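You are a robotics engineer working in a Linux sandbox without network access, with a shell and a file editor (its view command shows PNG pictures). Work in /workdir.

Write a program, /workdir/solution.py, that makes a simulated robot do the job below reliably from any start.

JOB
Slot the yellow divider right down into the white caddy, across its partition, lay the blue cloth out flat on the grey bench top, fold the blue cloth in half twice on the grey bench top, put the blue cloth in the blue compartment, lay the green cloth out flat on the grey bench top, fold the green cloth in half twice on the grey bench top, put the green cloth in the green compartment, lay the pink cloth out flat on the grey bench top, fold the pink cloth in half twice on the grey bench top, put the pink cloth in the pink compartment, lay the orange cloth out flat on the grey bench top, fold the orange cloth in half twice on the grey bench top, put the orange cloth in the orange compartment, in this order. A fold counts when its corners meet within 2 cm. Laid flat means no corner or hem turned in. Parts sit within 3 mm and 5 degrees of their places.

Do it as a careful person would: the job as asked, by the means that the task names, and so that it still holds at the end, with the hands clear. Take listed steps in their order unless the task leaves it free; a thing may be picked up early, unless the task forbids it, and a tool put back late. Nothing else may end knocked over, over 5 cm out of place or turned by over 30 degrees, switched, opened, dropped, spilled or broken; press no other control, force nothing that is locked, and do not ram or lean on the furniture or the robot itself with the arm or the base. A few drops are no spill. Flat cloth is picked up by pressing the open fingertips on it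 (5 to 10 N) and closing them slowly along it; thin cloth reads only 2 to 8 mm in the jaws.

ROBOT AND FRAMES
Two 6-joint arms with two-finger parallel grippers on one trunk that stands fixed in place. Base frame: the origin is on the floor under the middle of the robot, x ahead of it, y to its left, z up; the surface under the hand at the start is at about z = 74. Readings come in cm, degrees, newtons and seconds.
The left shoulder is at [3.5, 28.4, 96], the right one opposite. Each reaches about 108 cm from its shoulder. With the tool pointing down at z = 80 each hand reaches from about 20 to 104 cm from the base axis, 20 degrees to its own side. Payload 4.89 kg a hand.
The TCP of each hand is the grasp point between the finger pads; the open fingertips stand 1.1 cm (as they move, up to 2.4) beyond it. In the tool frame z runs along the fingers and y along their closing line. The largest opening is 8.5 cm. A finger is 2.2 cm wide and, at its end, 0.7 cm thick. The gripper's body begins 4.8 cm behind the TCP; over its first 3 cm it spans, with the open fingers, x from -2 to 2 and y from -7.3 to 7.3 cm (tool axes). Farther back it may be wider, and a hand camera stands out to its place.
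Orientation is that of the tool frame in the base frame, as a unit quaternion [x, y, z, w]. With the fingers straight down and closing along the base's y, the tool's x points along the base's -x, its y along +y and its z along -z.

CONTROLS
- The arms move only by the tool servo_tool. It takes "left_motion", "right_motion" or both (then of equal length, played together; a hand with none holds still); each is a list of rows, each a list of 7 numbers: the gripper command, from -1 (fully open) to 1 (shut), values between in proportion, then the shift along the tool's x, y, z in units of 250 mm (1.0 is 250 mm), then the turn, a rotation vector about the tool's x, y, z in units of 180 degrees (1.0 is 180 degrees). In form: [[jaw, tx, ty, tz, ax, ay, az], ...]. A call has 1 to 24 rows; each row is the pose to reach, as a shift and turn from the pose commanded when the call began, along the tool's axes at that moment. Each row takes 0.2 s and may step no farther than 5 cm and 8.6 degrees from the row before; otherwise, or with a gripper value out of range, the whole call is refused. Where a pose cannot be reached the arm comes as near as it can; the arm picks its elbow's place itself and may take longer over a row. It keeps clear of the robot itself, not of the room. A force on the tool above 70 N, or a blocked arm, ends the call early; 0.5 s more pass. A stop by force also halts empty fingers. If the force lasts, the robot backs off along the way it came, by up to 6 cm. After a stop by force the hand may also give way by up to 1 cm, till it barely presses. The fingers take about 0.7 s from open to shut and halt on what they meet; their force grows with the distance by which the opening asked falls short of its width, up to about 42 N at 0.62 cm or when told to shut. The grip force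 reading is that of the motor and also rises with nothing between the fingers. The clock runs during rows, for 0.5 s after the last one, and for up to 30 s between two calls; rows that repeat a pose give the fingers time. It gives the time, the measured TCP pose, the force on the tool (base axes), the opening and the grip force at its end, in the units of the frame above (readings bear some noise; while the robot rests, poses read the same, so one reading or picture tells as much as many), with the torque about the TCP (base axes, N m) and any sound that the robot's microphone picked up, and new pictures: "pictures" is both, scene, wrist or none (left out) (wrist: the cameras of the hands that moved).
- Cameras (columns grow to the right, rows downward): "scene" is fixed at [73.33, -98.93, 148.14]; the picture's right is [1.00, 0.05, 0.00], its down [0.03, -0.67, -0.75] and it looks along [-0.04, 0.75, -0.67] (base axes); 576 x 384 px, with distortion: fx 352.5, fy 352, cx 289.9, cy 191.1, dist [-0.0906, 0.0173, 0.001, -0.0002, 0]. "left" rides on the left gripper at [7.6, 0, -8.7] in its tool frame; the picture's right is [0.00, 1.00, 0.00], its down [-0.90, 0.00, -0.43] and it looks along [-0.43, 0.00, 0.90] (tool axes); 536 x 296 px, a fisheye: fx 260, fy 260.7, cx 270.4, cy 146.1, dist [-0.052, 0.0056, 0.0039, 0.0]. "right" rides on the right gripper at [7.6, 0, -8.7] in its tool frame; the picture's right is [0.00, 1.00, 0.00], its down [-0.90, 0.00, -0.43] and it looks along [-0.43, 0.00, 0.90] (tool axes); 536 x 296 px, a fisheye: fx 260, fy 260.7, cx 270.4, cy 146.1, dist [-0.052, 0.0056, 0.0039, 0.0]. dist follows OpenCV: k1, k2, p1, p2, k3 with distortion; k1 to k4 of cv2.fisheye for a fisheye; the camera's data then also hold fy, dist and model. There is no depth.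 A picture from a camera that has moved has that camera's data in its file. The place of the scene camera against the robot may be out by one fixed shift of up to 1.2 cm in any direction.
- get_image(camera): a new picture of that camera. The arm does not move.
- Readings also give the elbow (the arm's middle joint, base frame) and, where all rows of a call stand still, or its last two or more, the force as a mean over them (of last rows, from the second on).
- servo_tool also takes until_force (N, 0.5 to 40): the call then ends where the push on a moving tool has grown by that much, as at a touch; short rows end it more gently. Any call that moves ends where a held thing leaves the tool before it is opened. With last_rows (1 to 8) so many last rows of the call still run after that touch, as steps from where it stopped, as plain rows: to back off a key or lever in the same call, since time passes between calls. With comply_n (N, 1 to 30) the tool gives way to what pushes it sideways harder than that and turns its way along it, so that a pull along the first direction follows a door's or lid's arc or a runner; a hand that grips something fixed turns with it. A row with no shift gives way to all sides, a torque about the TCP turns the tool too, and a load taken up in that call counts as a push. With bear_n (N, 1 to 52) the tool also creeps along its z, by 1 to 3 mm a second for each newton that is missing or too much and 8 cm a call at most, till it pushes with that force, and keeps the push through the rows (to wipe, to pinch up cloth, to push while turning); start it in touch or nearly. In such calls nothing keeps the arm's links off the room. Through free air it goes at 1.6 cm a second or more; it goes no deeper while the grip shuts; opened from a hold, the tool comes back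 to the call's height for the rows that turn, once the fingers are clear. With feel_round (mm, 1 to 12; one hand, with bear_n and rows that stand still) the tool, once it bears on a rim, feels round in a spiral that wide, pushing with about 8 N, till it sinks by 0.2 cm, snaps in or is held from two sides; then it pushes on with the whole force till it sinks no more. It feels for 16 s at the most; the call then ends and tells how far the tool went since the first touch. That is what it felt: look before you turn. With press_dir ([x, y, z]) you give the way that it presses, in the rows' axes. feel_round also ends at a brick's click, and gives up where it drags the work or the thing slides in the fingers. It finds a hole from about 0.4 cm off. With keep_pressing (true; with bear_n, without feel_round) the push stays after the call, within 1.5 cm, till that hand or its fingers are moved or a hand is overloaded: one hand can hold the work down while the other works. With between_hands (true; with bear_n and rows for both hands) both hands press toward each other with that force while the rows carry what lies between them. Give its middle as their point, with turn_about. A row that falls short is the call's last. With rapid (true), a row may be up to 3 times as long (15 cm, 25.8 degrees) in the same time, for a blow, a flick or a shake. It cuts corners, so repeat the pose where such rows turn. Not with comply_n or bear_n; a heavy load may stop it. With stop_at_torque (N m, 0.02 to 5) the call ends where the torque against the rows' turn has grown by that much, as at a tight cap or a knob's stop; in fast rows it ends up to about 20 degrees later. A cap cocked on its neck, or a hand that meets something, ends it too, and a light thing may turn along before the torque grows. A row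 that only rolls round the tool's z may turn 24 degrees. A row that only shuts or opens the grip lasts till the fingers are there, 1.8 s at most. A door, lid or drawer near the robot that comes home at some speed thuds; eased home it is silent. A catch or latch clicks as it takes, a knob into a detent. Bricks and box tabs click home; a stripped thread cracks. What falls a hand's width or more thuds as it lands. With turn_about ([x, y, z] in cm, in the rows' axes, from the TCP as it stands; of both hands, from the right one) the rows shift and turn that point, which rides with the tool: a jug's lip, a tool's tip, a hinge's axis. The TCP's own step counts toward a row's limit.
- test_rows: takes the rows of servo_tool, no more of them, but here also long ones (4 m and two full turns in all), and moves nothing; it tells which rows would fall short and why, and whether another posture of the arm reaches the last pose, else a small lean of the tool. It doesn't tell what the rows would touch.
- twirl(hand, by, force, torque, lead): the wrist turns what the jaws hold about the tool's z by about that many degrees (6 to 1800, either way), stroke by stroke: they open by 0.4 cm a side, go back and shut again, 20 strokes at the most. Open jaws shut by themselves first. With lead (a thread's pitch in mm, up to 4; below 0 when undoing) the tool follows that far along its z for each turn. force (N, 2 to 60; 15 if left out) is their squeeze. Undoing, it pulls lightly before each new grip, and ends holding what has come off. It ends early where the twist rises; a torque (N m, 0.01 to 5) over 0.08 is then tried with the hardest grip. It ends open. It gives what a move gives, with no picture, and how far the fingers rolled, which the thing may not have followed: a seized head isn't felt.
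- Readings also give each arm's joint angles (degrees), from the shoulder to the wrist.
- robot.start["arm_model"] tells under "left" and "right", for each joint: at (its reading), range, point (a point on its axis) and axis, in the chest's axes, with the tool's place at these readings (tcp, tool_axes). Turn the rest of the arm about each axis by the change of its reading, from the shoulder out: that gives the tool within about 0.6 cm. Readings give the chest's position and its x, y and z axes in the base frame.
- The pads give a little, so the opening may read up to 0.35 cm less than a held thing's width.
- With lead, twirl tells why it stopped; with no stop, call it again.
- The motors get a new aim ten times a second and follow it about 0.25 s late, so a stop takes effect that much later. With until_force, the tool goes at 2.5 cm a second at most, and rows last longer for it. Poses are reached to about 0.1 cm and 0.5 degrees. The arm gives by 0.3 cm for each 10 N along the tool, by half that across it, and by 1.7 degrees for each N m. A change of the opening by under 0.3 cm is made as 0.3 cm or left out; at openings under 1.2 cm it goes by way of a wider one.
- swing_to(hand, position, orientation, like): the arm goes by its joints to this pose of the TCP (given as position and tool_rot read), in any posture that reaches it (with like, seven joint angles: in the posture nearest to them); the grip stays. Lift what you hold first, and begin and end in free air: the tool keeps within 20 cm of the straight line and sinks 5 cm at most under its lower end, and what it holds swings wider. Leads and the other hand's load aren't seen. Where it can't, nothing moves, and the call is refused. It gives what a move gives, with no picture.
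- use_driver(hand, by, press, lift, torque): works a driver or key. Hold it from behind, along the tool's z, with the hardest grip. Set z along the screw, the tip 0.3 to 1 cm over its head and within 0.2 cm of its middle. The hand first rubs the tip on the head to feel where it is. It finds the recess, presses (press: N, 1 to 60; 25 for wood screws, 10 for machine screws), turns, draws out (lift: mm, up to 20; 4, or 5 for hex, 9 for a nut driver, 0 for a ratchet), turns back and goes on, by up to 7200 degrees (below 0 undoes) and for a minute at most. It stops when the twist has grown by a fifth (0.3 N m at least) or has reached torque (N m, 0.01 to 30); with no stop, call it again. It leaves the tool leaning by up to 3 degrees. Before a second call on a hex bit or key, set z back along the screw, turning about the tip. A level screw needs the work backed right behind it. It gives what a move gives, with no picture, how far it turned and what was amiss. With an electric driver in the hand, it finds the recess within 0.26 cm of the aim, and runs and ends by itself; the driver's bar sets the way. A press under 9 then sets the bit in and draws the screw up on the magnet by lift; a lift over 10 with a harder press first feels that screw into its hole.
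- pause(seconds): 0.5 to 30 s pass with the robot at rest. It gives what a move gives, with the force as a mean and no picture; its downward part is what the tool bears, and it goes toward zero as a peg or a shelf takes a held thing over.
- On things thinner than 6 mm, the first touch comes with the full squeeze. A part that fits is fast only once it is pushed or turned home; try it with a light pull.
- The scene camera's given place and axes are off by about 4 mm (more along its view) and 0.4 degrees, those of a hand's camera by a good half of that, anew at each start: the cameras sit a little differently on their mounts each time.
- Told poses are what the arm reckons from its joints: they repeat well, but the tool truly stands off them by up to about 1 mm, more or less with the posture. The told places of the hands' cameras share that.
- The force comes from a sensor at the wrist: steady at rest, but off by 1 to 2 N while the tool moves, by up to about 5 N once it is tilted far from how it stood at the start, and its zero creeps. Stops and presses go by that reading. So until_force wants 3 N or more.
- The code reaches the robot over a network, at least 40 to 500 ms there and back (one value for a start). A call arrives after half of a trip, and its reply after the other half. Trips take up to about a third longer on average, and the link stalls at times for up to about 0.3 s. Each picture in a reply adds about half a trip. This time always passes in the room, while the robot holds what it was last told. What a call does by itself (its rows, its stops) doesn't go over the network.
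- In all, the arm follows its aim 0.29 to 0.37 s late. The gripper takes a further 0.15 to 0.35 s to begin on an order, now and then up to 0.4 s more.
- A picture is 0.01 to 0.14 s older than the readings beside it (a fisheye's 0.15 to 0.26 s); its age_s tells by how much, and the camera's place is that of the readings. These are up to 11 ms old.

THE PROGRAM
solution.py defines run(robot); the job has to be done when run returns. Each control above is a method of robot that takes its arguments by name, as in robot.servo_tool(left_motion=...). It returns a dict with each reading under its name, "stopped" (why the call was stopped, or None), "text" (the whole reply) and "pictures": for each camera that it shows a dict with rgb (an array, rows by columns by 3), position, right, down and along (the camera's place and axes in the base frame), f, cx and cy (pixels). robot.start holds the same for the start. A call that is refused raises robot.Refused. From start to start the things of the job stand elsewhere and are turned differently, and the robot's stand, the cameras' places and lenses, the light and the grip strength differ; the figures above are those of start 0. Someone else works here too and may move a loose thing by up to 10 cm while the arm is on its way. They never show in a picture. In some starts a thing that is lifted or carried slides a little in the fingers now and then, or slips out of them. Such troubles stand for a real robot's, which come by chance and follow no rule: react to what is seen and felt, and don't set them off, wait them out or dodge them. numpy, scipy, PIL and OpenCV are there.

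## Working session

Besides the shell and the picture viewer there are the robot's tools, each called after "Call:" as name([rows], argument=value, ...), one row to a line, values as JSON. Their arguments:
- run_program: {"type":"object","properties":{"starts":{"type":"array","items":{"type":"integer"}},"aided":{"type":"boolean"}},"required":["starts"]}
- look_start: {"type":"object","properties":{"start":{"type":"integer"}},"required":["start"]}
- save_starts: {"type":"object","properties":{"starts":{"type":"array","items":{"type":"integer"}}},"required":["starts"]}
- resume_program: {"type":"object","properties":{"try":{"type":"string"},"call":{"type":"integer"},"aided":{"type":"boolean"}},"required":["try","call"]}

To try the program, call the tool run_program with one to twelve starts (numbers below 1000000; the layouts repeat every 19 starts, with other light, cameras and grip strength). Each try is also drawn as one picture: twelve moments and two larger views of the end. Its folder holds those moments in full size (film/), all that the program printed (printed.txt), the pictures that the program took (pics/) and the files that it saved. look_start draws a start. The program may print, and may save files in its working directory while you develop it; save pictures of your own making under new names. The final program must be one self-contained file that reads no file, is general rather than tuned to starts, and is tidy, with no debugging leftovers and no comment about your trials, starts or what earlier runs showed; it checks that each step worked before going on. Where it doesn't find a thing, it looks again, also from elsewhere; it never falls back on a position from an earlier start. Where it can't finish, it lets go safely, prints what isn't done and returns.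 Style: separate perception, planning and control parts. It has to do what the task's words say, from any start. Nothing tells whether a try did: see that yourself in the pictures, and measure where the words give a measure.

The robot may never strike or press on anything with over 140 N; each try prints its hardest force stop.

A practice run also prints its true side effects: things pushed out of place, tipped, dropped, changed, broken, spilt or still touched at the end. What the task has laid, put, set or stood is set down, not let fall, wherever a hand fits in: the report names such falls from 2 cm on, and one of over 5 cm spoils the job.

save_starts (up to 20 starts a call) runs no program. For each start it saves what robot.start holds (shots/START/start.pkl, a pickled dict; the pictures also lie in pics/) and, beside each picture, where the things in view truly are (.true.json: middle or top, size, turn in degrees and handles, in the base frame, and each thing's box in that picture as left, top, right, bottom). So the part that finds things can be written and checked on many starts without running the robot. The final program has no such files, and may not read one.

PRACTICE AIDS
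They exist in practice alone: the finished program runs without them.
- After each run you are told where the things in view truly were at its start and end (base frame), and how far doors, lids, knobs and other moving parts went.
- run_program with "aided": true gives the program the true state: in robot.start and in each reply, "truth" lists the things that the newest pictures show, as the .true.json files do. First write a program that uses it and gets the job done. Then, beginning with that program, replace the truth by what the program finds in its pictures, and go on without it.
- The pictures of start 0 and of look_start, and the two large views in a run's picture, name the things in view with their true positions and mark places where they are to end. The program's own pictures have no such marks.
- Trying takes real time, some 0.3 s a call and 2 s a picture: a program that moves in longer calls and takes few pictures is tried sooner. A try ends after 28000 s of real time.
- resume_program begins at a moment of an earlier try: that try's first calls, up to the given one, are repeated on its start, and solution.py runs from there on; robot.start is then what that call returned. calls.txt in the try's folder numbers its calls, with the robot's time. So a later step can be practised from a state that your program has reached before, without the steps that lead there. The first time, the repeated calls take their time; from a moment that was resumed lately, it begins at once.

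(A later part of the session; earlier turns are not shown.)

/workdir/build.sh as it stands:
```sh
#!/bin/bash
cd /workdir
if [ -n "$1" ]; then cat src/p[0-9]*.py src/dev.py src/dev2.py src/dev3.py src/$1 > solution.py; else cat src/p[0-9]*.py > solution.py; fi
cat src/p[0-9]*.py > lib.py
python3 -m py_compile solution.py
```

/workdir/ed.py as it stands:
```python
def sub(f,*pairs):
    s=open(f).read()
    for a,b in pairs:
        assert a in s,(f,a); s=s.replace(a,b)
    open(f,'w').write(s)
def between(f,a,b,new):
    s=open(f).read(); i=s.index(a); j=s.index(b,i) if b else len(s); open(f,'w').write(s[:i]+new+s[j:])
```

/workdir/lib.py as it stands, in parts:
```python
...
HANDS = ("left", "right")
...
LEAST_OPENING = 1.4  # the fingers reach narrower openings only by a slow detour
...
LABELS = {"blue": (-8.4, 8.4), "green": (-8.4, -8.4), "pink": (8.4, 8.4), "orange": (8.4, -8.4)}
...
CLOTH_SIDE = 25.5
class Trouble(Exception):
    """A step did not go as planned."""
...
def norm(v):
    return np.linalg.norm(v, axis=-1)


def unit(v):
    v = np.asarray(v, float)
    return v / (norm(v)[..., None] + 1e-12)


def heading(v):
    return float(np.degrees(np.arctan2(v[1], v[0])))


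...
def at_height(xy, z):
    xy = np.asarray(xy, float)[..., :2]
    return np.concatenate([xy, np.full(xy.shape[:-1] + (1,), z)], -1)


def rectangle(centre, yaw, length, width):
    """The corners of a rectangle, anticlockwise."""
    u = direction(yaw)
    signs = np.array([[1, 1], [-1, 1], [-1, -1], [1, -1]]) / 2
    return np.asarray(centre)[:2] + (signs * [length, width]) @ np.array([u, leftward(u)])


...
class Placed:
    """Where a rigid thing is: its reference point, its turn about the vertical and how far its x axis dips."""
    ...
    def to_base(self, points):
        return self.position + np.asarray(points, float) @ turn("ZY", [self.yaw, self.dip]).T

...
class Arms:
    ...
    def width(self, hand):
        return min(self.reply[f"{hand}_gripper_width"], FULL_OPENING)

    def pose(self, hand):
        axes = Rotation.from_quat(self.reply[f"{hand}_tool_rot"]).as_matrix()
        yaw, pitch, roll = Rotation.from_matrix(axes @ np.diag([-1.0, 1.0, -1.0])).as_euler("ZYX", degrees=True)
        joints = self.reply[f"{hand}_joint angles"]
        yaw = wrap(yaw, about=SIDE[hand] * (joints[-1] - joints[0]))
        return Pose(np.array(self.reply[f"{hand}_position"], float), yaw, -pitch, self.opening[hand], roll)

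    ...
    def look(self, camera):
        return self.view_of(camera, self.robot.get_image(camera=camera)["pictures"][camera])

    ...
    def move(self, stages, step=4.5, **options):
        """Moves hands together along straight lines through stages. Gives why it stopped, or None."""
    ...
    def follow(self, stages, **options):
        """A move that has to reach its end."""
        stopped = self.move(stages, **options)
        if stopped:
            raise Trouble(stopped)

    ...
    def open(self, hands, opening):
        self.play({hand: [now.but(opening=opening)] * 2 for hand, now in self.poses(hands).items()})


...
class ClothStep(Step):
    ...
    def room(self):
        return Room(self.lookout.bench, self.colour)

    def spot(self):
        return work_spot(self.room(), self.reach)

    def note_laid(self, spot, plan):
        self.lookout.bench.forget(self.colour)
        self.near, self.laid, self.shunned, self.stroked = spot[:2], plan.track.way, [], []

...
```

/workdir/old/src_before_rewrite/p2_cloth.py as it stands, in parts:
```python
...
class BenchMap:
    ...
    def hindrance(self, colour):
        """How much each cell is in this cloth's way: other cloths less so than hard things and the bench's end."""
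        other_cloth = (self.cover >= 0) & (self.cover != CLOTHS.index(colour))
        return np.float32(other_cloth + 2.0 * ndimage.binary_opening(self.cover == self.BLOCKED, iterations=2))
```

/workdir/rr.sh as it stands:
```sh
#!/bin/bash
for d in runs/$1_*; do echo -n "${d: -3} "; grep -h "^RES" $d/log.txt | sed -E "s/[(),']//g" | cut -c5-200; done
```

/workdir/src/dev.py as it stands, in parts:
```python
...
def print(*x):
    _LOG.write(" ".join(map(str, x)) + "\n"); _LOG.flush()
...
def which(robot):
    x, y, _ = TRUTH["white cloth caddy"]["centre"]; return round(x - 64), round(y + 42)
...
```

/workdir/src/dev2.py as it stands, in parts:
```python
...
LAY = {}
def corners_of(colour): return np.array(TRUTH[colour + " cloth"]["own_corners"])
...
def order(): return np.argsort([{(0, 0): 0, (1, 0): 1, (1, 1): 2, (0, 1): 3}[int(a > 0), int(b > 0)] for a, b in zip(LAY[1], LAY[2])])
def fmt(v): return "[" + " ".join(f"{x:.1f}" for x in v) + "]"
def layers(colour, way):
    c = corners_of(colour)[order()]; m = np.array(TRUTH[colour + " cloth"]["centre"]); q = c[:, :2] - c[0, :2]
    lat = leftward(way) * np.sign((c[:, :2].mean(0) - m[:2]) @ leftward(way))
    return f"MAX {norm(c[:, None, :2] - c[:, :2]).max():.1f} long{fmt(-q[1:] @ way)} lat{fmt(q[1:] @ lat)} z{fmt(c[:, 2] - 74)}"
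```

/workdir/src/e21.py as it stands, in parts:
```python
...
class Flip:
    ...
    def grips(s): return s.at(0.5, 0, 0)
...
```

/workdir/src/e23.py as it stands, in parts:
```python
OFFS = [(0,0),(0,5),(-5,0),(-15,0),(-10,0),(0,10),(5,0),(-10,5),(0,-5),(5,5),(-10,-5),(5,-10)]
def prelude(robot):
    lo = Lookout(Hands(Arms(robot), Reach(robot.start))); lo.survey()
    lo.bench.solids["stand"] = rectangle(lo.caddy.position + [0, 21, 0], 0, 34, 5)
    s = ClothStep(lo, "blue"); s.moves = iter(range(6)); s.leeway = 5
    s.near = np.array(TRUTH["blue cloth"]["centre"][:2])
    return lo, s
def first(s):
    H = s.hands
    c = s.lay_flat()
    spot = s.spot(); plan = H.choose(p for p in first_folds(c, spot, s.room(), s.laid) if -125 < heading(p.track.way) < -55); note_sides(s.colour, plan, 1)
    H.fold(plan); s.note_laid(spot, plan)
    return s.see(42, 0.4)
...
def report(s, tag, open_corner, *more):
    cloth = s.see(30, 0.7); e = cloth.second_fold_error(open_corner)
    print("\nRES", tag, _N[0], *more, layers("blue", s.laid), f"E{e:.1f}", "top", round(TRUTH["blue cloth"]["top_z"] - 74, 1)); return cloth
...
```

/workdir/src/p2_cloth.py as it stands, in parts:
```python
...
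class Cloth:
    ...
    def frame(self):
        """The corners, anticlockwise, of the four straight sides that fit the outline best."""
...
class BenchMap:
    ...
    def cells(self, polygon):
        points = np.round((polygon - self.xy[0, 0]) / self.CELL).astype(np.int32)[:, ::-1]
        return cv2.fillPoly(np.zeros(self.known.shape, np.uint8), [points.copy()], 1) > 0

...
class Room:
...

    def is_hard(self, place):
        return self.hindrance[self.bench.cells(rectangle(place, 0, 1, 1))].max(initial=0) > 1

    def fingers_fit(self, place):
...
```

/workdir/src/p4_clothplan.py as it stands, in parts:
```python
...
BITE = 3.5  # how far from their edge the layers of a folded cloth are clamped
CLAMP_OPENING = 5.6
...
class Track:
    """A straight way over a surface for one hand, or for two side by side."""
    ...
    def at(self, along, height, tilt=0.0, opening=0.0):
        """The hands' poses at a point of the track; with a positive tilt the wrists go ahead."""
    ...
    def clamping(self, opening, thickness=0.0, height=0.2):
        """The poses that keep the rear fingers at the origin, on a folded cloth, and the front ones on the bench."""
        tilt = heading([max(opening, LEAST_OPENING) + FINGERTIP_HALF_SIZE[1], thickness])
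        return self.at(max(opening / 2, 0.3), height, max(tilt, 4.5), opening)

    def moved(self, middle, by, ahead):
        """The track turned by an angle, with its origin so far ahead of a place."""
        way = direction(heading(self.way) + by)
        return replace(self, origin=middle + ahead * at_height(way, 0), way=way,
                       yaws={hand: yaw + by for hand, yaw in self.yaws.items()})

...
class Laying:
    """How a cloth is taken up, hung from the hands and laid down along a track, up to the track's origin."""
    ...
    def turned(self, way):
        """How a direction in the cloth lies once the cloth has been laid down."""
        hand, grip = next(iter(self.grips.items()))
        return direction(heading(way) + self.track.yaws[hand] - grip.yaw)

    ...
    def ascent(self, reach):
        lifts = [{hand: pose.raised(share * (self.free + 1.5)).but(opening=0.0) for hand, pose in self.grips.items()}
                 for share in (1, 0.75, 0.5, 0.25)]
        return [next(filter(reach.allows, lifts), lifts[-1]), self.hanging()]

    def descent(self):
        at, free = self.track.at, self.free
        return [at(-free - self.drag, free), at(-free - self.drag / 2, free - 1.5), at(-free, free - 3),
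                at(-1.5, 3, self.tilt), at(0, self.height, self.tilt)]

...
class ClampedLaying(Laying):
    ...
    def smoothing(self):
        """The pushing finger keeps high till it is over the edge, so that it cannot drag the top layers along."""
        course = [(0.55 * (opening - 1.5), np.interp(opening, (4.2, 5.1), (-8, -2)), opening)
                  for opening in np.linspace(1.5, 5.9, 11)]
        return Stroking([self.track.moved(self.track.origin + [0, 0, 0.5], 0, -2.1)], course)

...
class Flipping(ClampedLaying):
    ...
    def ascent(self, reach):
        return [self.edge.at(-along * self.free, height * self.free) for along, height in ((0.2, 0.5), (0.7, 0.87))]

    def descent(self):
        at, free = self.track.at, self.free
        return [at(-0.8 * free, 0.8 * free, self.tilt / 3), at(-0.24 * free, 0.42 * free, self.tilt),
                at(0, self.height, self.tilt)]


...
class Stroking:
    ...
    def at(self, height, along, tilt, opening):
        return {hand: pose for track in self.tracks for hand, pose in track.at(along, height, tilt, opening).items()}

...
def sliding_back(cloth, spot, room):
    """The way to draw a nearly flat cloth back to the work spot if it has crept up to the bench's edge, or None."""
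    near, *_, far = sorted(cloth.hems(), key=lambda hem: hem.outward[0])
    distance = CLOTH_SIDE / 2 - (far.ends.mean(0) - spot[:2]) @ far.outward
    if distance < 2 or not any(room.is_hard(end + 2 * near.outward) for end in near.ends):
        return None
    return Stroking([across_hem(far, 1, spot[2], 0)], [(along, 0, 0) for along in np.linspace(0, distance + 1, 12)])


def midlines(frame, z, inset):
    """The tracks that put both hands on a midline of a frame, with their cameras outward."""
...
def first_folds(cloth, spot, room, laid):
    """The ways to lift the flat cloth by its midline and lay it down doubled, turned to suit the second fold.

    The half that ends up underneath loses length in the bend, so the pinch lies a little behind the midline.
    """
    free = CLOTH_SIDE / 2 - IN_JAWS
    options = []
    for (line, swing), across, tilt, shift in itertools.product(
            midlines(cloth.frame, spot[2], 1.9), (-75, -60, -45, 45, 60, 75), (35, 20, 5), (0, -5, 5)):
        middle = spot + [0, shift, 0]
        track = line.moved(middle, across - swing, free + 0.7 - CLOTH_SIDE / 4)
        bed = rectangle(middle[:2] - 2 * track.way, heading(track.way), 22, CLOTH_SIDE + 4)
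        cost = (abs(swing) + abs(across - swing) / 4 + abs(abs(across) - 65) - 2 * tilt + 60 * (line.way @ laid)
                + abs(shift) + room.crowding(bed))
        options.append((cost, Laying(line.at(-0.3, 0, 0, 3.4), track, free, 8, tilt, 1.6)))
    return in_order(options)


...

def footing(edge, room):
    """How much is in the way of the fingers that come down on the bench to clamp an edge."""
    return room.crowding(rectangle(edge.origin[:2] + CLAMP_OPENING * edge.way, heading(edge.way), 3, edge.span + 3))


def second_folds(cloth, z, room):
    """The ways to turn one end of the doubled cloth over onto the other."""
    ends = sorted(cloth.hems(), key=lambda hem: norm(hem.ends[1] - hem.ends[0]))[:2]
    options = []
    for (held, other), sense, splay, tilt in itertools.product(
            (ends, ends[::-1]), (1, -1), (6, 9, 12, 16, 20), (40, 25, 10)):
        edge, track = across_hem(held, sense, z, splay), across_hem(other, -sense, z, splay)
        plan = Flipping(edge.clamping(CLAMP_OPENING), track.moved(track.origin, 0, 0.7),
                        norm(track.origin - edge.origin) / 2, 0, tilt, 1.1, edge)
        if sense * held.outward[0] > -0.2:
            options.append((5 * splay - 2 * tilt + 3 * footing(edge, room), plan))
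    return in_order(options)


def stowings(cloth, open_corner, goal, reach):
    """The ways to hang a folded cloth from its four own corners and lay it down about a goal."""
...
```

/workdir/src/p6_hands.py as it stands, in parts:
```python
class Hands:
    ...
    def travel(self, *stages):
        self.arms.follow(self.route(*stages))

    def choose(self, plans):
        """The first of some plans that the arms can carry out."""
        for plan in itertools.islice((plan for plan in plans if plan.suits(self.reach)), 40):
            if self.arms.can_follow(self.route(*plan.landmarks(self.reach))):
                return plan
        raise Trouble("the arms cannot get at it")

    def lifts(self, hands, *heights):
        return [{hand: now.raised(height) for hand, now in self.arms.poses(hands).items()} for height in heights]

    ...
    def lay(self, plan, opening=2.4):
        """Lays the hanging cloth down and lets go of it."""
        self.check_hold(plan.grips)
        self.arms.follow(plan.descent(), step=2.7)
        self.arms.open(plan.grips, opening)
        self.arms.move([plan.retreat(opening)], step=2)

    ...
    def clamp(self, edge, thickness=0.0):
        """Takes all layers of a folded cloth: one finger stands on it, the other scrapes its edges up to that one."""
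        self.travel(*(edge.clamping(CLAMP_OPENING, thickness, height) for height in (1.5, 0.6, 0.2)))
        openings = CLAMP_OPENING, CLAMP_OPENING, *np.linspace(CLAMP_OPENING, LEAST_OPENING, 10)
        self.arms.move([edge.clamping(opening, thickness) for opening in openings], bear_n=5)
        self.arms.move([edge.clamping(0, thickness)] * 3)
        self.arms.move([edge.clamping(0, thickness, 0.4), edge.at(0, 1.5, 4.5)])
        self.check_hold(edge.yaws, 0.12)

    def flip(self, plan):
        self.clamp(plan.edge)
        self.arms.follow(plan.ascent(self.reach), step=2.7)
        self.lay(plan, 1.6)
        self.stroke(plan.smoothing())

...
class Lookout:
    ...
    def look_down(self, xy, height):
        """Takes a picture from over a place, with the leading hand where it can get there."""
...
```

```bash
cd /workdir && ./rr.sh 033 | cut -c1-120 | head -40; ./rr.sh 034 | cut -c1-120 | grep -v "^ *c " | head -50; sed -n 27,64p src/e22.py | cut -c1-260
```

```text
209 0/3.0 56 T40 s9 [0.1 0.3] 0.35/0.41 0.35/0.35 MAX 1.9 long[0.1 1.8 1.8] lat[0.0 0.5 0.8] z[1.9 2.2 0.4 0.5] E-0.6 to
    sk 60 MAX 0.9 long[-0.5 0.3 0.3] lat[0.2 0.3 0.5] z[1.3 2.1 0.1 0.2] E-0.2 top 2.2
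    S1 73 0.2 0.2 MAX 12.0 long[-6.6 -5.0 -5.3] lat[9.8 9.4 10.7] z[0.1 2.3 3.4 2.9]
211 0/4.0 55 T40 s9 [0.1 0.2] 0.41/0.36 0.41/0.32 MAX 3.1 long[-2.5 0.4 0.6] lat[1.5 1.5 2.0] z[1.3 2.6 0.7 0.8] E-0.3 t
    sk 59 MAX 1.8 long[-1.6 -0.0 0.2] lat[0.6 0.4 0.9] z[1.1 2.1 0.1 0.2] E-0.4 top 2.1
    S2 72 0.36 0.36 MAX 1.3 long[-1.3 -0.6 -0.2] lat[0.1 -0.0 0.4] z[2.4 2.8 1.1 1.6]
212 45/3.6 50 T40 s12 [0.9 1.7] 0.24/0.29 0.24/0.29 MAX 1.9 long[-1.6 0.3 -0.1] lat[0.1 -0.2 0.1] z[0.7 0.8 0.1 0.2] E-0
    S1 63 0.2 0.2 MAX 15.2 long[-9.3 -6.4 -1.8] lat[5.9 5.6 -7.4] z[0.5 0.5 0.5 0.7]
213 0/3.0 55 T40 s9 [0.1 0.3] 0.48/0.41 0.43/0.36 MAX 2.6 long[-1.1 1.3 1.4] lat[-0.3 -0.2 0.3] z[1.9 2.0 0.3 0.4] E-0.4
    sk 59 MAX 1.1 long[-0.7 0.2 0.3] lat[0.1 -0.1 0.4] z[1.3 1.6 0.1 0.2] E-0.5 top 1.7
    S1 73 0.24 0.24 MAX 3.2 long[-1.6 0.8 0.9] lat[2.4 0.2 0.4] z[2.9 2.4 2.5 3.1]
215 45/2.8 57 T10 s6 [0.7 0.9] 0.20/0.15 0.20/0.15 MAX 2.2 long[-1.4 0.8 0.2] lat[-0.6 -0.1 0.1] z[1.0 1.0 0.1 0.8] E-0.
    S2 70 0.43 0.43 MAX 1.7 long[-1.2 0.5 -0.1] lat[-0.2 -0.3 -0.6] z[2.8 2.1 1.1 1.1]
216 0/4.0 55 T40 s9 [0.1 0.4] 0.40/0.40 0.40/0.40 MAX 2.5 long[-1.5 0.8 1.0] lat[-0.3 -0.1 0.2] z[1.9 2.0 0.2 0.3] E-0.5
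    sk 59 MAX 1.0 long[-0.9 -0.2 0.0] lat[-0.3 -0.2 0.1] z[1.4 1.7 0.1 0.2] E-0.5 top 1.8
    S2 72 0.36 0.36 MAX 1.3 long[-0.7 -0.6 -0.3] lat[-1.1 -1.1 -0.7] z[2.0 3.0 0.7 0.8]
218 45/3.6 61 T40 s9 [0.8 0.9] 0.28/0.28 0.28/0.28 MAX 2.7 long[-0.7 1.6 -1.0] lat[-0.5 0.6 -0.1] z[2.4 2.1 0.1 0.2] E0.
    S1 74 0.36 0.32 MAX 3.5 long[-0.5 2.1 0.9] lat[-0.6 1.7 0.8] z[2.4 2.1 0.5 0.6]
220 0/3.0 56 T40 s9 [0.1 1.5] 0.44/0.48 0.44/0.48 MAX 2.2 long[-1.7 0.2 0.5] lat[0.6 0.5 1.0] z[1.2 1.9 0.1 0.2] E-0.4 t
    sk 60 MAX 0.9 long[-0.8 -0.2 0.1] lat[0.1 -0.1 0.5] z[0.7 1.7 0.1 0.2] E-0.4 top 1.7
    S1 73 0.23 0.23 MAX 13.8 long[-8.9 -7.5 -4.0] lat[10.5 9.3 10.3] z[0.1 1.1 3.7 4.6]
222 45/2.8 57 T10 s9 [0.9 1.5] 0.23/0.23 0.23/0.23 MAX 10.7 long[-10.0 -1.2 -1.6] lat[-3.5 0.6 0.7] z[1.2 1.7 0.1 0.3] E
    S2 70 0.23 0.23 MAX 19.2 long[-15.8 -5.2 -3.2] lat[-10.9 1.3 -0.4] z[0.7 4.7 0.5 0.5]
226 0/4.0 60 T25 s9 [0.9 1.0] 0.37/0.33 0.37/0.33 MAX 2.4 long[-0.4 2.0 1.9] lat[-0.0 -0.3 0.1] z[1.8 2.0 0.3 0.5] E-0.4
    sk 64 MAX 1.3 long[-0.2 0.5 0.5] lat[0.4 -0.7 -0.4] z[1.7 1.6 0.2 0.4] E0.0 top 1.7
    S2 77 0.44 0.44 MAX 1.8 long[-0.2 0.6 0.8] lat[0.6 -1.0 -0.6] z[2.7 2.6 0.7 0.7]
227 45/3.6 57 T10 s9 [1.0 1.5] 0.21/0.27 0.21/0.27 MAX 11.4 long[-10.7 -0.0 -0.7] lat[-3.2 0.6 1.0] z[0.9 2.0 0.1 0.2] E
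    S1 71 0.32 0.32 MAX 13.0 long[-12.9 -1.3 -0.3] lat[-1.6 2.4 1.3] z[1.5 2.1 0.5 0.9]
229 45/2.8 57 T10 s9 [1.0 1.2] 0.21/0.29 0.21/0.23 MAX 12.6 long[-9.0 0.8 0.6] lat[-7.2 0.8 0.9] z[2.0 2.1 0.1 0.4] E-0.
 "solution.py" line 1278 in choose     raise Trouble"the arms cannot get at it" <run_path>.Trouble: the arms cannot get 
209 F 56 T40 0.41/0.23 M 1.0 1.7 [-0.5 0.2 0.2][-0.2 0.3 0.6] z[1.6 1.3 0.2 0.1] E-0.4 top 1.8
    P 60 M 0.9 1.6 [-0.4 0.3 0.1][-0.1 0.3 0.5] z[1.6 1.1 0.2 0.1] E-0.5 top 1.8
    C 73 25 0.41 0.41 M 10.6 10.6 [10.5 10.4 10.5][-0.4 -0.4 -0.9] z[2.3 1.5 0.5 1.6] 5.6
    sk 77 M 10.9 10.9 [10.8 10.9 10.7][0.3 0.4 -0.5] z[1.9 1.0 0.5 1.5] 5.4
211 F 55 T40 0.41/0.41 M 1.3 2.0 [-0.7 -0.4 0.3][-0.2 -0.8 0.4] z[1.9 1.7 0.2 0.1] E-0.5 top 1.9
    S 59 M 1.2 2.0 [-0.8 -0.4 0.2][-0.2 -0.8 0.2] z[1.9 1.7 0.2 0.1] E-0.4 top 1.9
    I 71 25 0.44 0.44 M 19.2 19.3 [-11.8 -10.4 -10.0][15.2 15.9 14.5] z[0.5 1.0 2.4 1.2] 5.4
    sk 75 M 19.8 19.8 [-11.9 -11.2 -10.0][15.8 16.1 15.6] z[0.5 0.7 1.9 1.2] 5.4
212 F 55 T40 0.44/0.44 M 3.2 3.3 [2.3 3.1 -0.1][-0.6 0.4 0.2] z[0.4 0.8 0.2 0.1] E0.3 top 2.0
    P 59 M 3.4 3.4 [2.2 3.3 -0.1][-0.6 0.4 0.2] z[0.3 0.5 0.2 0.1] E0.7 top 2.1
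    E2 72 15 0.59 0.59 M 4.3 4.3 [3.3 3.8 -0.2][-0.3 0.5 -1.2] z[1.6 0.5 0.7 0.5] 3.2
213 F 55 T40 0.43/0.32 M 0.9 1.7 [-0.8 -0.3 -0.1][-0.1 -0.1 0.2] z[1.7 1.4 0.4 0.2] E-0.5 top 1.7
    A 59 M 0.8 1.5 [-0.8 0.0 -0.1][0.0 0.0 0.2] z[1.4 1.1 0.2 0.1] E-0.5 top 1.4
    C 72 25 0.43 0.41 M 0.9 2.0 [0.2 0.8 0.8][0.3 0.3 0.3] z[3.4 2.8 1.7 1.4] 3.4
    sk 76 M 0.5 1.8 [-0.3 0.2 0.2][0.3 0.4 0.3] z[2.6 2.0 1.0 0.8] 2.6
215 F 57 T40 0.80/0.76 M 1.2 2.0 [-1.1 -0.4 0.1][0.4 0.2 0.5] z[1.8 1.6 0.3 0.2] E-0.5 top 1.8
    S 61 M 1.1 1.9 [-1.0 -0.3 0.1][0.5 0.3 0.5] z[1.8 1.5 0.3 0.2] E-0.4 top 1.8
    E 73 15 0.69 0.64 M 10.5 10.5 [8.6 10.2 10.5][0.5 0.4 0.6] z[2.5 1.2 0.5 0.5] 3.3
216 F 55 T40 0.43/0.29 M 1.1 1.8 [-1.1 -0.1 -0.1][0.2 0.3 0.3] z[1.8 1.3 0.5 0.4] E-0.5 top 1.8
    P 59 M 0.9 1.6 [-0.9 -0.1 -0.1][0.1 0.2 0.2] z[1.7 1.2 0.4 0.3] E-0.4 top 1.7
    I 71 25 0.36 0.36 M 3.1 3.3 [-2.9 -2.4 -1.1][1.0 1.0 0.5] z[0.5 0.8 1.3 1.7] 4.2
    sk 75 M 2.1 2.3 [-2.1 -1.6 -0.4][0.3 0.6 0.0] z[0.5 0.6 1.2 1.4] 3.5
218 F 55 T25 0.96/0.44 M 1.4 1.8 [0.8 1.4 0.1][0.1 0.2 0.3] z[1.7 1.3 0.2 0.1] E-0.3 top 1.9
    A 59 M 1.8 1.9 [1.4 1.8 0.4][0.1 0.3 0.3] z[1.1 0.6 0.1 0.1] E-0.1 top 1.9
    E2 72 15 0.68 0.64 M 2.2 3.1 [2.0 2.2 0.8][-0.4 0.2 -0.3] z[2.8 0.8 0.5 0.5] 2.8
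220 F 61 T40 0.44/0.81 M 1.1 1.8 [-0.7 0.3 0.3][0.0 -0.3 0.3] z[1.7 0.6 0.2 0.1] E-0.4 top 1.7
    S 65 M 0.9 1.7 [-0.5 0.2 0.3][0.1 -0.2 0.3] z[1.7 0.6 0.2 0.1] E-0.4 top 1.7
    C 78 25 0.39 0.39 M 1.8 2.9 [0.7 1.7 1.5][0.9 0.4 0.9] z[3.2 1.7 1.6 0.5] 3.2
    sk 82 M 2.2 2.7 [1.2 2.0 1.9][1.1 0.5 1.1] z[2.6 1.2 1.0 0.5] 2.6
222   File "solution.py" line 1643 in lay_flat     raise Trouble"it would not lie flat" <run_path>.Trouble: it would not
226   File "solution.py" line 1643 in lay_flat     raise Trouble"it would not lie flat" <run_path>.Trouble: it would not
227 F 56 T40 0.88/0.48 M 1.6 2.2 [-1.5 -0.5 0.2][0.3 0.1 0.1] z[1.7 0.4 0.2 0.1] E0.2 top 1.8
    S 60 M 1.6 2.2 [-1.4 -0.5 0.2][0.4 0.2 0.1] z[1.7 0.4 0.2 0.1] E0.1 top 1.7
    E2 73 15 0.92 0.92 M 1.5 2.0 [-0.8 -0.2 0.5][-0.3 -0.8 -1.0] z[2.2 1.1 0.8 1.1] 2.8
229 F 57 T40 0.57/0.44 M 1.1 1.7 [-0.6 -0.0 0.1][-0.6 -0.4 0.3] z[1.8 1.6 0.5 0.3] E-0.1 top 1.8
    A 61 M 0.9 1.5 [-0.4 0.2 -0.0][-0.6 -0.5 0.2] z[1.5 1.3 0.4 0.2] E-0.1 top 1.7
    E 74 15 0.99 0.99 M 11.9 11.9 [10.9 11.4 11.4][2.8 2.9 3.3] z[1.6 1.5 0.5 0.5] 2.8
def trial(robot):
    lo, s = prelude(robot); H, A = s.hands, s.arms
    k = OFFS.index(which(robot)); treat, stow = "PAS"[k % 3], ("C", "E", "I", "E2")[k % 4]; print("VAR", treat, stow)
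    doubled = first(s); z = s.reach.bench_z
    f = H.choose(second_folds(doubled, z, s.room())); e = f.track.way; LAY[2] = (corners_of("blue")[:, :2] - doubled.middle) @ e
    open_corner = unit(e - s.laid); oh = min(HANDS, key=lambda h: f.grips[h].xy @ s.laid)
    H.clamp(f.edge); A.follow(f.ascent(s.reach), step=2.7); w = f"{A.width(oh):.2f}/{A.width(OTHER[oh]):.2f}"; H.lay(f, 1.6); H.stroke(f.smoothing())
    s.note_laid(doubled.middle + 6.4 * e, f)
    cloth = report(s, "F", open_corner, f"T{f.tilt}", w)
    tip = cloth.frame[np.argmax(cloth.frame @ open_corner)]; out = leftward(e) * np.sign(cross(e, open_corner)); yaw = f.track.yaws[oh]
    if treat == "P":
        t = Track(at_height(tip - 0.9 * e - 0.9 * out, z + 0.4), e, {oh: yaw})
        H.travel(t.at(-1.5, 2), t.at(-1.5, 0.8), t.at(0, 0.5), t.at(0, 0.2)); A.move([t.at(0, 0.2)] * 20, bear_n=20)
    elif treat == "A":
        t = Track(at_height(tip - 4.2 * e - 1.3 * out, z + 0.4), e, {oh: yaw}); p = lambda o, h=0.2: t.at(o / 2, h, 0, o)
        H.travel(p(1.6, 2), p(1.6, 0.6), p(3.4, 0.4), p(3.4)); A.move([p(o) for o in (3.4, 3.4, 3.4, 3.0, 2.6, 2.2, 2.2, 2.6, 3.0, 3.4, 4, 5, 5)], bear_n=5)
    else:
        H.stroke(Stroking([Track(at_height(tip - 5.5 * e - 0.9 * out, z + 0.5), e, {oh: yaw})]))
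    cloth = report(s, "    " + treat, open_corner)
    goal = Placed(lo.caddy.to_base([*LABELS["blue"], 0]), lo.caddy.yaw)
    if stow in "CI":
        plans = stowings(cloth, open_corner, goal, s.reach)
        if stow == "I": plans = [replace(p, track=replace(p.track, way=-p.track.way).moved(goal.position, 0, 4.6)) for p in plans]
    else:
        hem = max(cloth.hems(), key=lambda h: h.outward @ out); way = hem.outward; off = 0.5 if stow == "E" else 2.5
        place = at_height(hem.ends.mean(0) - BITE * way + off * e, z); options = []
        for hand, quarter, side, tilt in itertools.product(HANDS, (90, -90), (0, 90, 180, 270), (15, 0)):
            yaw = wrap(heading(way) + quarter, about=s.reach.bearing(hand, place)); edge = Track(place, way, {hand: yaw})
            by = wrap(goal.yaw + side + quarter, about=s.reach.bearing(hand, goal.position)) - yaw
            options.append((abs(by) + abs(yaw) / 4 + 100 * (hand == "left") - 4 * tilt, Stowing(edge.clamping(5.6), edge.moved(goal.position + off * at_height(direction(heading(e) + by), 0), by, 2.4), 9.4, 2.5, tilt, 1.0, edge)))
        plans = in_order(options)
    plan = H.choose(plans); (hand,) = plan.grips
    H.clamp(plan.edge); w0 = A.width(hand); A.follow(plan.ascent(s.reach), step=2.7); A.look(hand); w = A.width(hand); H.lay(plan, 1.8); lo.look_down(goal.position[:2], 30)
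    print("\nRES    ", stow, _N[0], plan.tilt, w0, w, layers("blue", plan.turned(e)), round(TRUTH["blue cloth"]["top_z"] - 74, 1))
    if stow in "CI":
        t = replace(plan.track, origin=plan.track.origin + [0, 0, 0.5]).moved(plan.track.origin + [0, 0, 0.5], 0, -1.2); p = lambda o, h=0.2: t.at((o - 1.5) / 2, h, -1, o)
        H.travel(p(1.5, 1.5), p(1.5, 0.6), p(1.5)); A.move([p(o) for o in (1.5, 1.5, 2.2, 2.9, 3.6, 4.3, 5, 5, 5)], bear_n=5); lo.look_down(goal.position[:2], 30)
        print("\nRES     sk", _N[0], layers("blue", plan.turned(e)), round(TRUTH["blue cloth"]["top_z"] - 74, 1))
```

```bash
cd /workdir && cp -r src old/src_035
cat > /tmp/a.py <<'E'
from ed import *
sub('src/p2_cloth.py',
("""    def is_hard(self, place):
        return self.hindrance[self.bench.cells(rectangle(place, 0, 1, 1))].max(initial=0) > 1
""","""    def is_hard(self, polygon):
        return self.hindrance[self.bench.cells(polygon)].max(initial=0) > 1
"""))
sub('src/p4_clothplan.py',
("not any(room.is_hard(end + 2 * near.outward) for end in near.ends):","not room.is_hard(np.vstack([near.ends, near.ends[::-1] + 2.5 * near.outward])):"),
("""    for (line, swing), across, tilt, shift in itertools.product(
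            midlines(cloth.frame, spot[2], 1.9), (-75, -60, -45, 45, 60, 75), (35, 20, 5), (0, -5, 5)):
        middle = spot + [0, shift, 0]
        track = line.moved(middle, across - swing, free + 0.7 - CLOTH_SIDE / 4)
        bed = rectangle(middle[:2] - 2 * track.way, heading(track.way), 22, CLOTH_SIDE + 4)
        cost = (abs(swing) + abs(across - swing) / 4 + abs(abs(across) - 65) - 2 * tilt + 60 * (line.way @ laid)
                + abs(shift) + room.crowding(bed))
        options.append((cost, Laying(line.at(-0.3, 0, 0, 3.4), track, free, 8, tilt, 1.6)))
""","""    for (line, swing), across, *shift in itertools.product(
            midlines(cloth.frame, spot[2], 1.9), (-75, -60, -45, 45, 60, 75), (0, -2.5, 2.5, 5), (0, -5, 5)):
        middle = spot + [*shift, 0]
        track = line.moved(middle, across - swing, free + 0.7 - CLOTH_SIDE / 4)
        run_up = rectangle(middle[:2] - 2 * track.way, heading(track.way), 22, CLOTH_SIDE + 2)
        bed = rectangle(middle, heading(track.way), CLOTH_SIDE / 2 + 2, CLOTH_SIDE + 9)
        cost = (abs(swing) + abs(across - swing) / 4 + abs(abs(across) - 65) + 60 * (line.way @ laid)
                + norm(shift) + room.crowding(run_up) + 4 * room.crowding(bed))
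        options += [(cost - 2 * tilt, Laying(line.at(-0.3, 0, 0, 3.4), track, free, 8, tilt, 1.6)) for tilt in (35, 20, 5)]
"""),
("""def footing(edge, room):
    \"\"\"How much is in the way of the fingers that come down on the bench to clamp an edge.\"\"\"
    return room.crowding(rectangle(edge.origin[:2] + CLAMP_OPENING * edge.way, heading(edge.way), 3, edge.span + 3))
""","""def footing(edge):
    \"\"\"The patch of bench that the fingers come down on to clamp an edge.\"\"\"
    return rectangle(edge.origin[:2] + CLAMP_OPENING * edge.way, heading(edge.way), 2, edge.span + 2.5)
"""),
("""        if sense * held.outward[0] > -0.2:
            options.append((5 * splay - 2 * tilt + 3 * footing(edge, room), plan))
""","""        if sense * held.outward[0] > -0.2 and not room.is_hard(footing(edge)):
            crowding = 20 * room.crowding(footing(edge)) + 10 * room.crowding(footing(track))
            options.append((5 * splay - 2 * tilt + crowding, plan))
"""),
("track.moved(track.origin, 0, 0.7),","track.moved(track.origin, 0, 1.2),"),
("np.interp(opening, (4.2, 5.1), (-8, -2)), opening)\n                  for opening in np.linspace(1.5, 5.9, 11)]","np.interp(opening - BITE, (0.7, 1.6), (-8, -2)), opening)\n                  for opening in np.linspace(1.5, BITE + 2.4, 11)]"),
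)
sub('src/p6_hands.py',
("""        self.arms.move([edge.clamping(opening, thickness) for opening in openings], bear_n=5)
""","""        self.arms.move([edge.clamping(opening, thickness) for opening in openings], bear_n=5)
        if max(map(self.arms.width, edge.yaws)) > LEAST_OPENING + 1.2:
            raise Trouble("a finger is caught")
"""))
E
PYTHONPATH=.:$PYTHONPATH python3 /tmp/a.py
{ cat src/eh.txt; cat <<'E'
def pressed(H, edge, openings):
    H.travel(*(edge.at(openings[0] / 2 - back, h, 0, openings[0]) for back, h in ((1.0, 2.0), (0.6, 0.8), (0, 0.4), (0, 0.2))))
    H.arms.move([edge.at(max(o / 2, 0.4), 0.2, 0, o) for o in (openings[0], *openings)], bear_n=6)
def trial(robot):
    global BITE, CLAMP_OPENING
    lo, s = prelude(robot); H, A = s.hands, s.arms
    k = OFFS.index(which(robot)); b = (3.5, 2.3, 3.5, 6.1)[k % 4]; S = "DPC"[k % 3]
    doubled = first(s); z = s.reach.bench_z; BITE, CLAMP_OPENING = b, b + 2.1
    f = H.choose(second_folds(doubled, z, s.room())); e = f.track.way; LAY[2] = (corners_of("blue")[:, :2] - doubled.middle) @ e
    open_corner = unit(e - s.laid); oh = min(HANDS, key=lambda h: f.grips[h].xy @ s.laid); out = -s.laid
    H.flip(f); s.note_laid(doubled.middle + 6.4 * e, f); BITE, CLAMP_OPENING = 3.5, 5.6
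    cloth = report(s, f"b{b}", open_corner, f"T{f.tilt} w{heading(e):.0f}")
    if S == "D":
        tip = cloth.frame[np.argmax(cloth.frame @ open_corner)]; t = Track(at_height(tip - 4.7 * e - 1.3 * out, z + 0.45), e, {oh: f.track.yaws[oh]})
        pressed(H, t, [3.7, 3.7, 3.2, 2.7, 2.2, 1.8, 1.4, 0, 0]); A.move([t.at(o / 2, 0.2, 0, o) for o in (1.6, 1.6, 2.1, 2.6, 3.1, 3.6, 4.1, 4.6, 4.6)], bear_n=5)
        cloth = report(s, "    d", open_corner)
    goal = Placed(lo.caddy.to_base([*LABELS["blue"], 0]), lo.caddy.yaw); cloth.frame = cloth.frame - 0.4 * e
    plan = H.choose(p for p in stowings(cloth, open_corner, goal, s.reach) if not s.room().is_hard(footing(p.edge))); (hand,) = plan.grips
    inner = plan.edge.moved(plan.edge.origin + [0, 0, 0.45], 0, -1.4)
    if S == "P":
        pressed(H, inner, [4.1, 4.1, 3.6, 3.1, 2.6, 2.2, 1.8, 1.4, 0, 0]); A.move(H.lifts([hand], 0.25, 0.3, 0.35, 0.5, 1.5))
        plan = replace(plan, free=plan.free - 1.4, track=plan.track.moved(plan.track.origin, 0, -1.4))
    else:
        if S == "C":
            pressed(H, plan.edge.moved(inner.origin, 0, 0.6), [3.5, 3.5, 3.0, 2.6, 2.2, 1.8, 1.4, 0, 0]); A.open([hand], 1.8)
            plan = replace(plan, edge=plan.edge.moved(plan.edge.origin, 0, -0.8), free=plan.free - 0.8, track=plan.track.moved(plan.track.origin, 0, -0.8))
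        H.clamp(plan.edge, 0.42)
    A.follow([plan.edge.at(-2.5 - (S == "P"), 4.5)] * 2, step=2); A.look(hand); c = corners_of("blue")[order()][[1, 0, 3, 2]] - A.pose(hand).tips
    _pickle.dump((plan.edge.origin, plan.edge.way, c), open(f"edge{_N[0]}.pk", "wb"))
    print("\nRES    ", S, _N[0], A.width(hand), fmt(c[:, :2] @ plan.edge.way), fmt(c[:, 2]))
    if c[:, 2].min() < -3: return
    A.follow(plan.ascent(s.reach), step=2.7); A.look(hand)
    top = lambda: round(TRUTH["blue cloth"]["top_z"] - 74, 1)
    if S == "P" and k > 5:
        t = plan.track; A.follow(plan.descent() + [t.at(0, 0.7)], step=2.7); A.move([t.at(max(o / 2 - 0.4, 0), 0.7, 0, o) for o in (0, 0, 0, 1.6, 2.1, 2.6, 3.1, 3.6, 4.1, 4.6, 4.6)], bear_n=4)
    else:
        H.lay(plan, 1.8); A.look(hand); print("\nRES      ", layers("blue", plan.turned(e)), top())
        t = plan.track.moved(plan.track.origin + [0, 0, 0.5], 0, 1.0); H.travel(t.at(0, 2.5), t.at(0, 1.2), t.at(0, 0.5)); A.move([t.at(0, 0.5)] * 5, bear_n=6)
    view = lo.look_down(goal.position[:2], 30)
    print("\nRES    ", _N[0], layers("blue", plan.turned(e)), top())
E
} > src/e24.py
sed -i 's/p for p in first_folds(c, spot, s.room(), s.laid) if -125 < heading(p.track.way) < -55/first_folds(c, spot, s.room(), s.laid)/' src/e24.py src/eh.txt
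./build.sh e24.py && for l in 0 1 2 9; do python3 mock.py $l; grep -E "^RES|PLAN" /tmp/mock/log.txt | cut -c1-150 | tail -6; done
```

```text
clock 153.7
PLAN 33 [('l', 61.7, 14.2, -90.0, 0.0), ('r', 61.7, -7.2, 90.0, 0.0)] | 2 way-120  t35 
PLAN 45 [('l', 73.9, -3.8, -119.9, 9.0), ('r', 69.7, -11.1, 60.1, 9.0)] | 2 way150   
RES b3.5 58 T40 w150 M 17.9 17.9 [-0.0 12.7 12.7][-12.7 -12.7 -0.0] z[0.1 0.1 0.1 0.1] E-0.7 top 1
RES     d 63 M 17.9 17.9 [-0.0 12.7 12.7][-12.7 -12.7 -0.0] z[0.1 0.1 0.1 0.1] E-0.7 top 1
PLAN 63 [('r', 53.9, 9.1, 15.1, -0.0)] | 1 way135  t25 
RES     D 70 0.4 [-11.0 -2.0 6.9 -2.0] [-4.4 -4.4 -4.4 -4.4]
clock 124.6
PLAN 16 [('l', 53.1, 32.1, -99.1, 0.0), ('r', 56.4, 17.5, 169.9, 0.0)] | 2 way0  t25 
PLAN 28 [('l', 61.2, 19.2, -90.0, 0.0), ('r', 61.3, -2.2, 90.0, 0.0)] | 2 way135  t35 
PLAN 38 [('l', 65.3, 18.3, -44.9, 9.0), ('r', 71.3, 12.4, 135.1, 9.0)] | 2 way-135   
RES b2.3 51 T40 w-135 M 18.0 18.0 [-0.0 12.7 12.7][-12.7 -12.7 -0.0] z[0.1 0.1 0.1 0.1] E-0.7 top 1
PLAN 51 [('r', 54.9, -5.7, -0.1, 0.0)] | 1 way-135  t25 
RES     P 57 0.4 [-10.0 -0.9 8.0 -1.0] [-4.4 -4.4 -4.4 -4.4]
clock 143.9
PLAN 27 [('l', 50.3, 14.0, -90.0, 0.0), ('r', 50.3, -7.0, 90.0, 0.0)] | st180/-180
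PLAN 32 [('l', 56.8, 14.2, -90.0, 0.0), ('r', 56.8, -7.2, 90.0, 0.0)] | 2 way-45  t35 
PLAN 42 [('l', 62.4, 14.8, -45.0, 9.0), ('r', 68.4, 8.9, 135.0, 9.0)] | 2 way-135   
RES b3.5 55 T40 w-135 M 18.0 18.0 [0.1 -12.7 -12.7][-12.7 -12.7 0.1] z[0.1 0.1 0.1 0.1] E-0.7 top 1
PLAN 55 [('r', 44.8, -1.1, -90.0, -0.0)] | 1 way-135  t25 
RES     C 66 0.4 [-1.1 -10.1 -1.2 7.8] [-4.4 -4.4 -4.4 -4.4]
clock 124.0
PLAN 16 [('l', 43.6, 32.5, -10.4, 0.0), ('r', 47.0, 17.9, 80.1, 0.0)] | 2 way180   
PLAN 27 [('l', 51.8, 19.2, -90.0, 0.0), ('r', 51.8, -2.2, 90.0, 0.0)] | 2 way-45  t35 
PLAN 37 [('l', 56.5, 18.9, -45.0, 9.0), ('r', 62.5, 13.0, 135.0, 9.0)] | 2 way-135   
RES b6.1 50 T40 w-135 M 18.0 18.0 [0.0 12.7 12.7][-12.7 -12.7 -0.1] z[0.1 0.1 0.1 0.1] E-0.7 top 1
PLAN 50 [('r', 39.9, 3.9, -89.9, 0.0)] | 1 way-135  t25 
RES     P 57 0.4 [-9.9 -0.9 8.0 -1.0] [-4.4 -4.4 -4.4 -4.4]
```

```bash
cd /workdir && sed -i 's/if c\[:, 2\].min() < -3: return/if c[:, 2].min() < -30: return/' solution.py && for l in 0 1 9; do python3 mock.py $l; grep -E "^RES" /tmp/mock/log.txt | cut -c1-150 | tail -2; done; ./build.sh e24.py
```

```text
clock 173.7
RES       M 18.0 18.0 [9.0 18.0 9.0][-9.0 0.0 9.0] z[0.1 0.1 0.1 0.1] 1
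RES     81 M 18.0 18.0 [9.0 18.0 9.0][-9.0 0.0 9.0] z[0.1 0.1 0.1 0.1] 1
clock 141.9
RES       M 18.0 18.0 [9.0 18.0 9.0][-9.0 -0.0 9.0] z[0.1 0.1 0.1 0.1] 1
RES     67 M 18.0 18.0 [9.0 18.0 9.0][-9.0 -0.0 9.0] z[0.1 0.1 0.1 0.1] 1
clock 138.4
RES     P 57 0.4 [-9.9 -0.9 8.0 -1.0] [-4.4 -4.4 -4.4 -4.4]
RES     63 M 18.0 18.0 [9.0 18.0 9.0][-9.0 -0.0 8.9] z[0.1 0.1 0.1 0.1] 1
```

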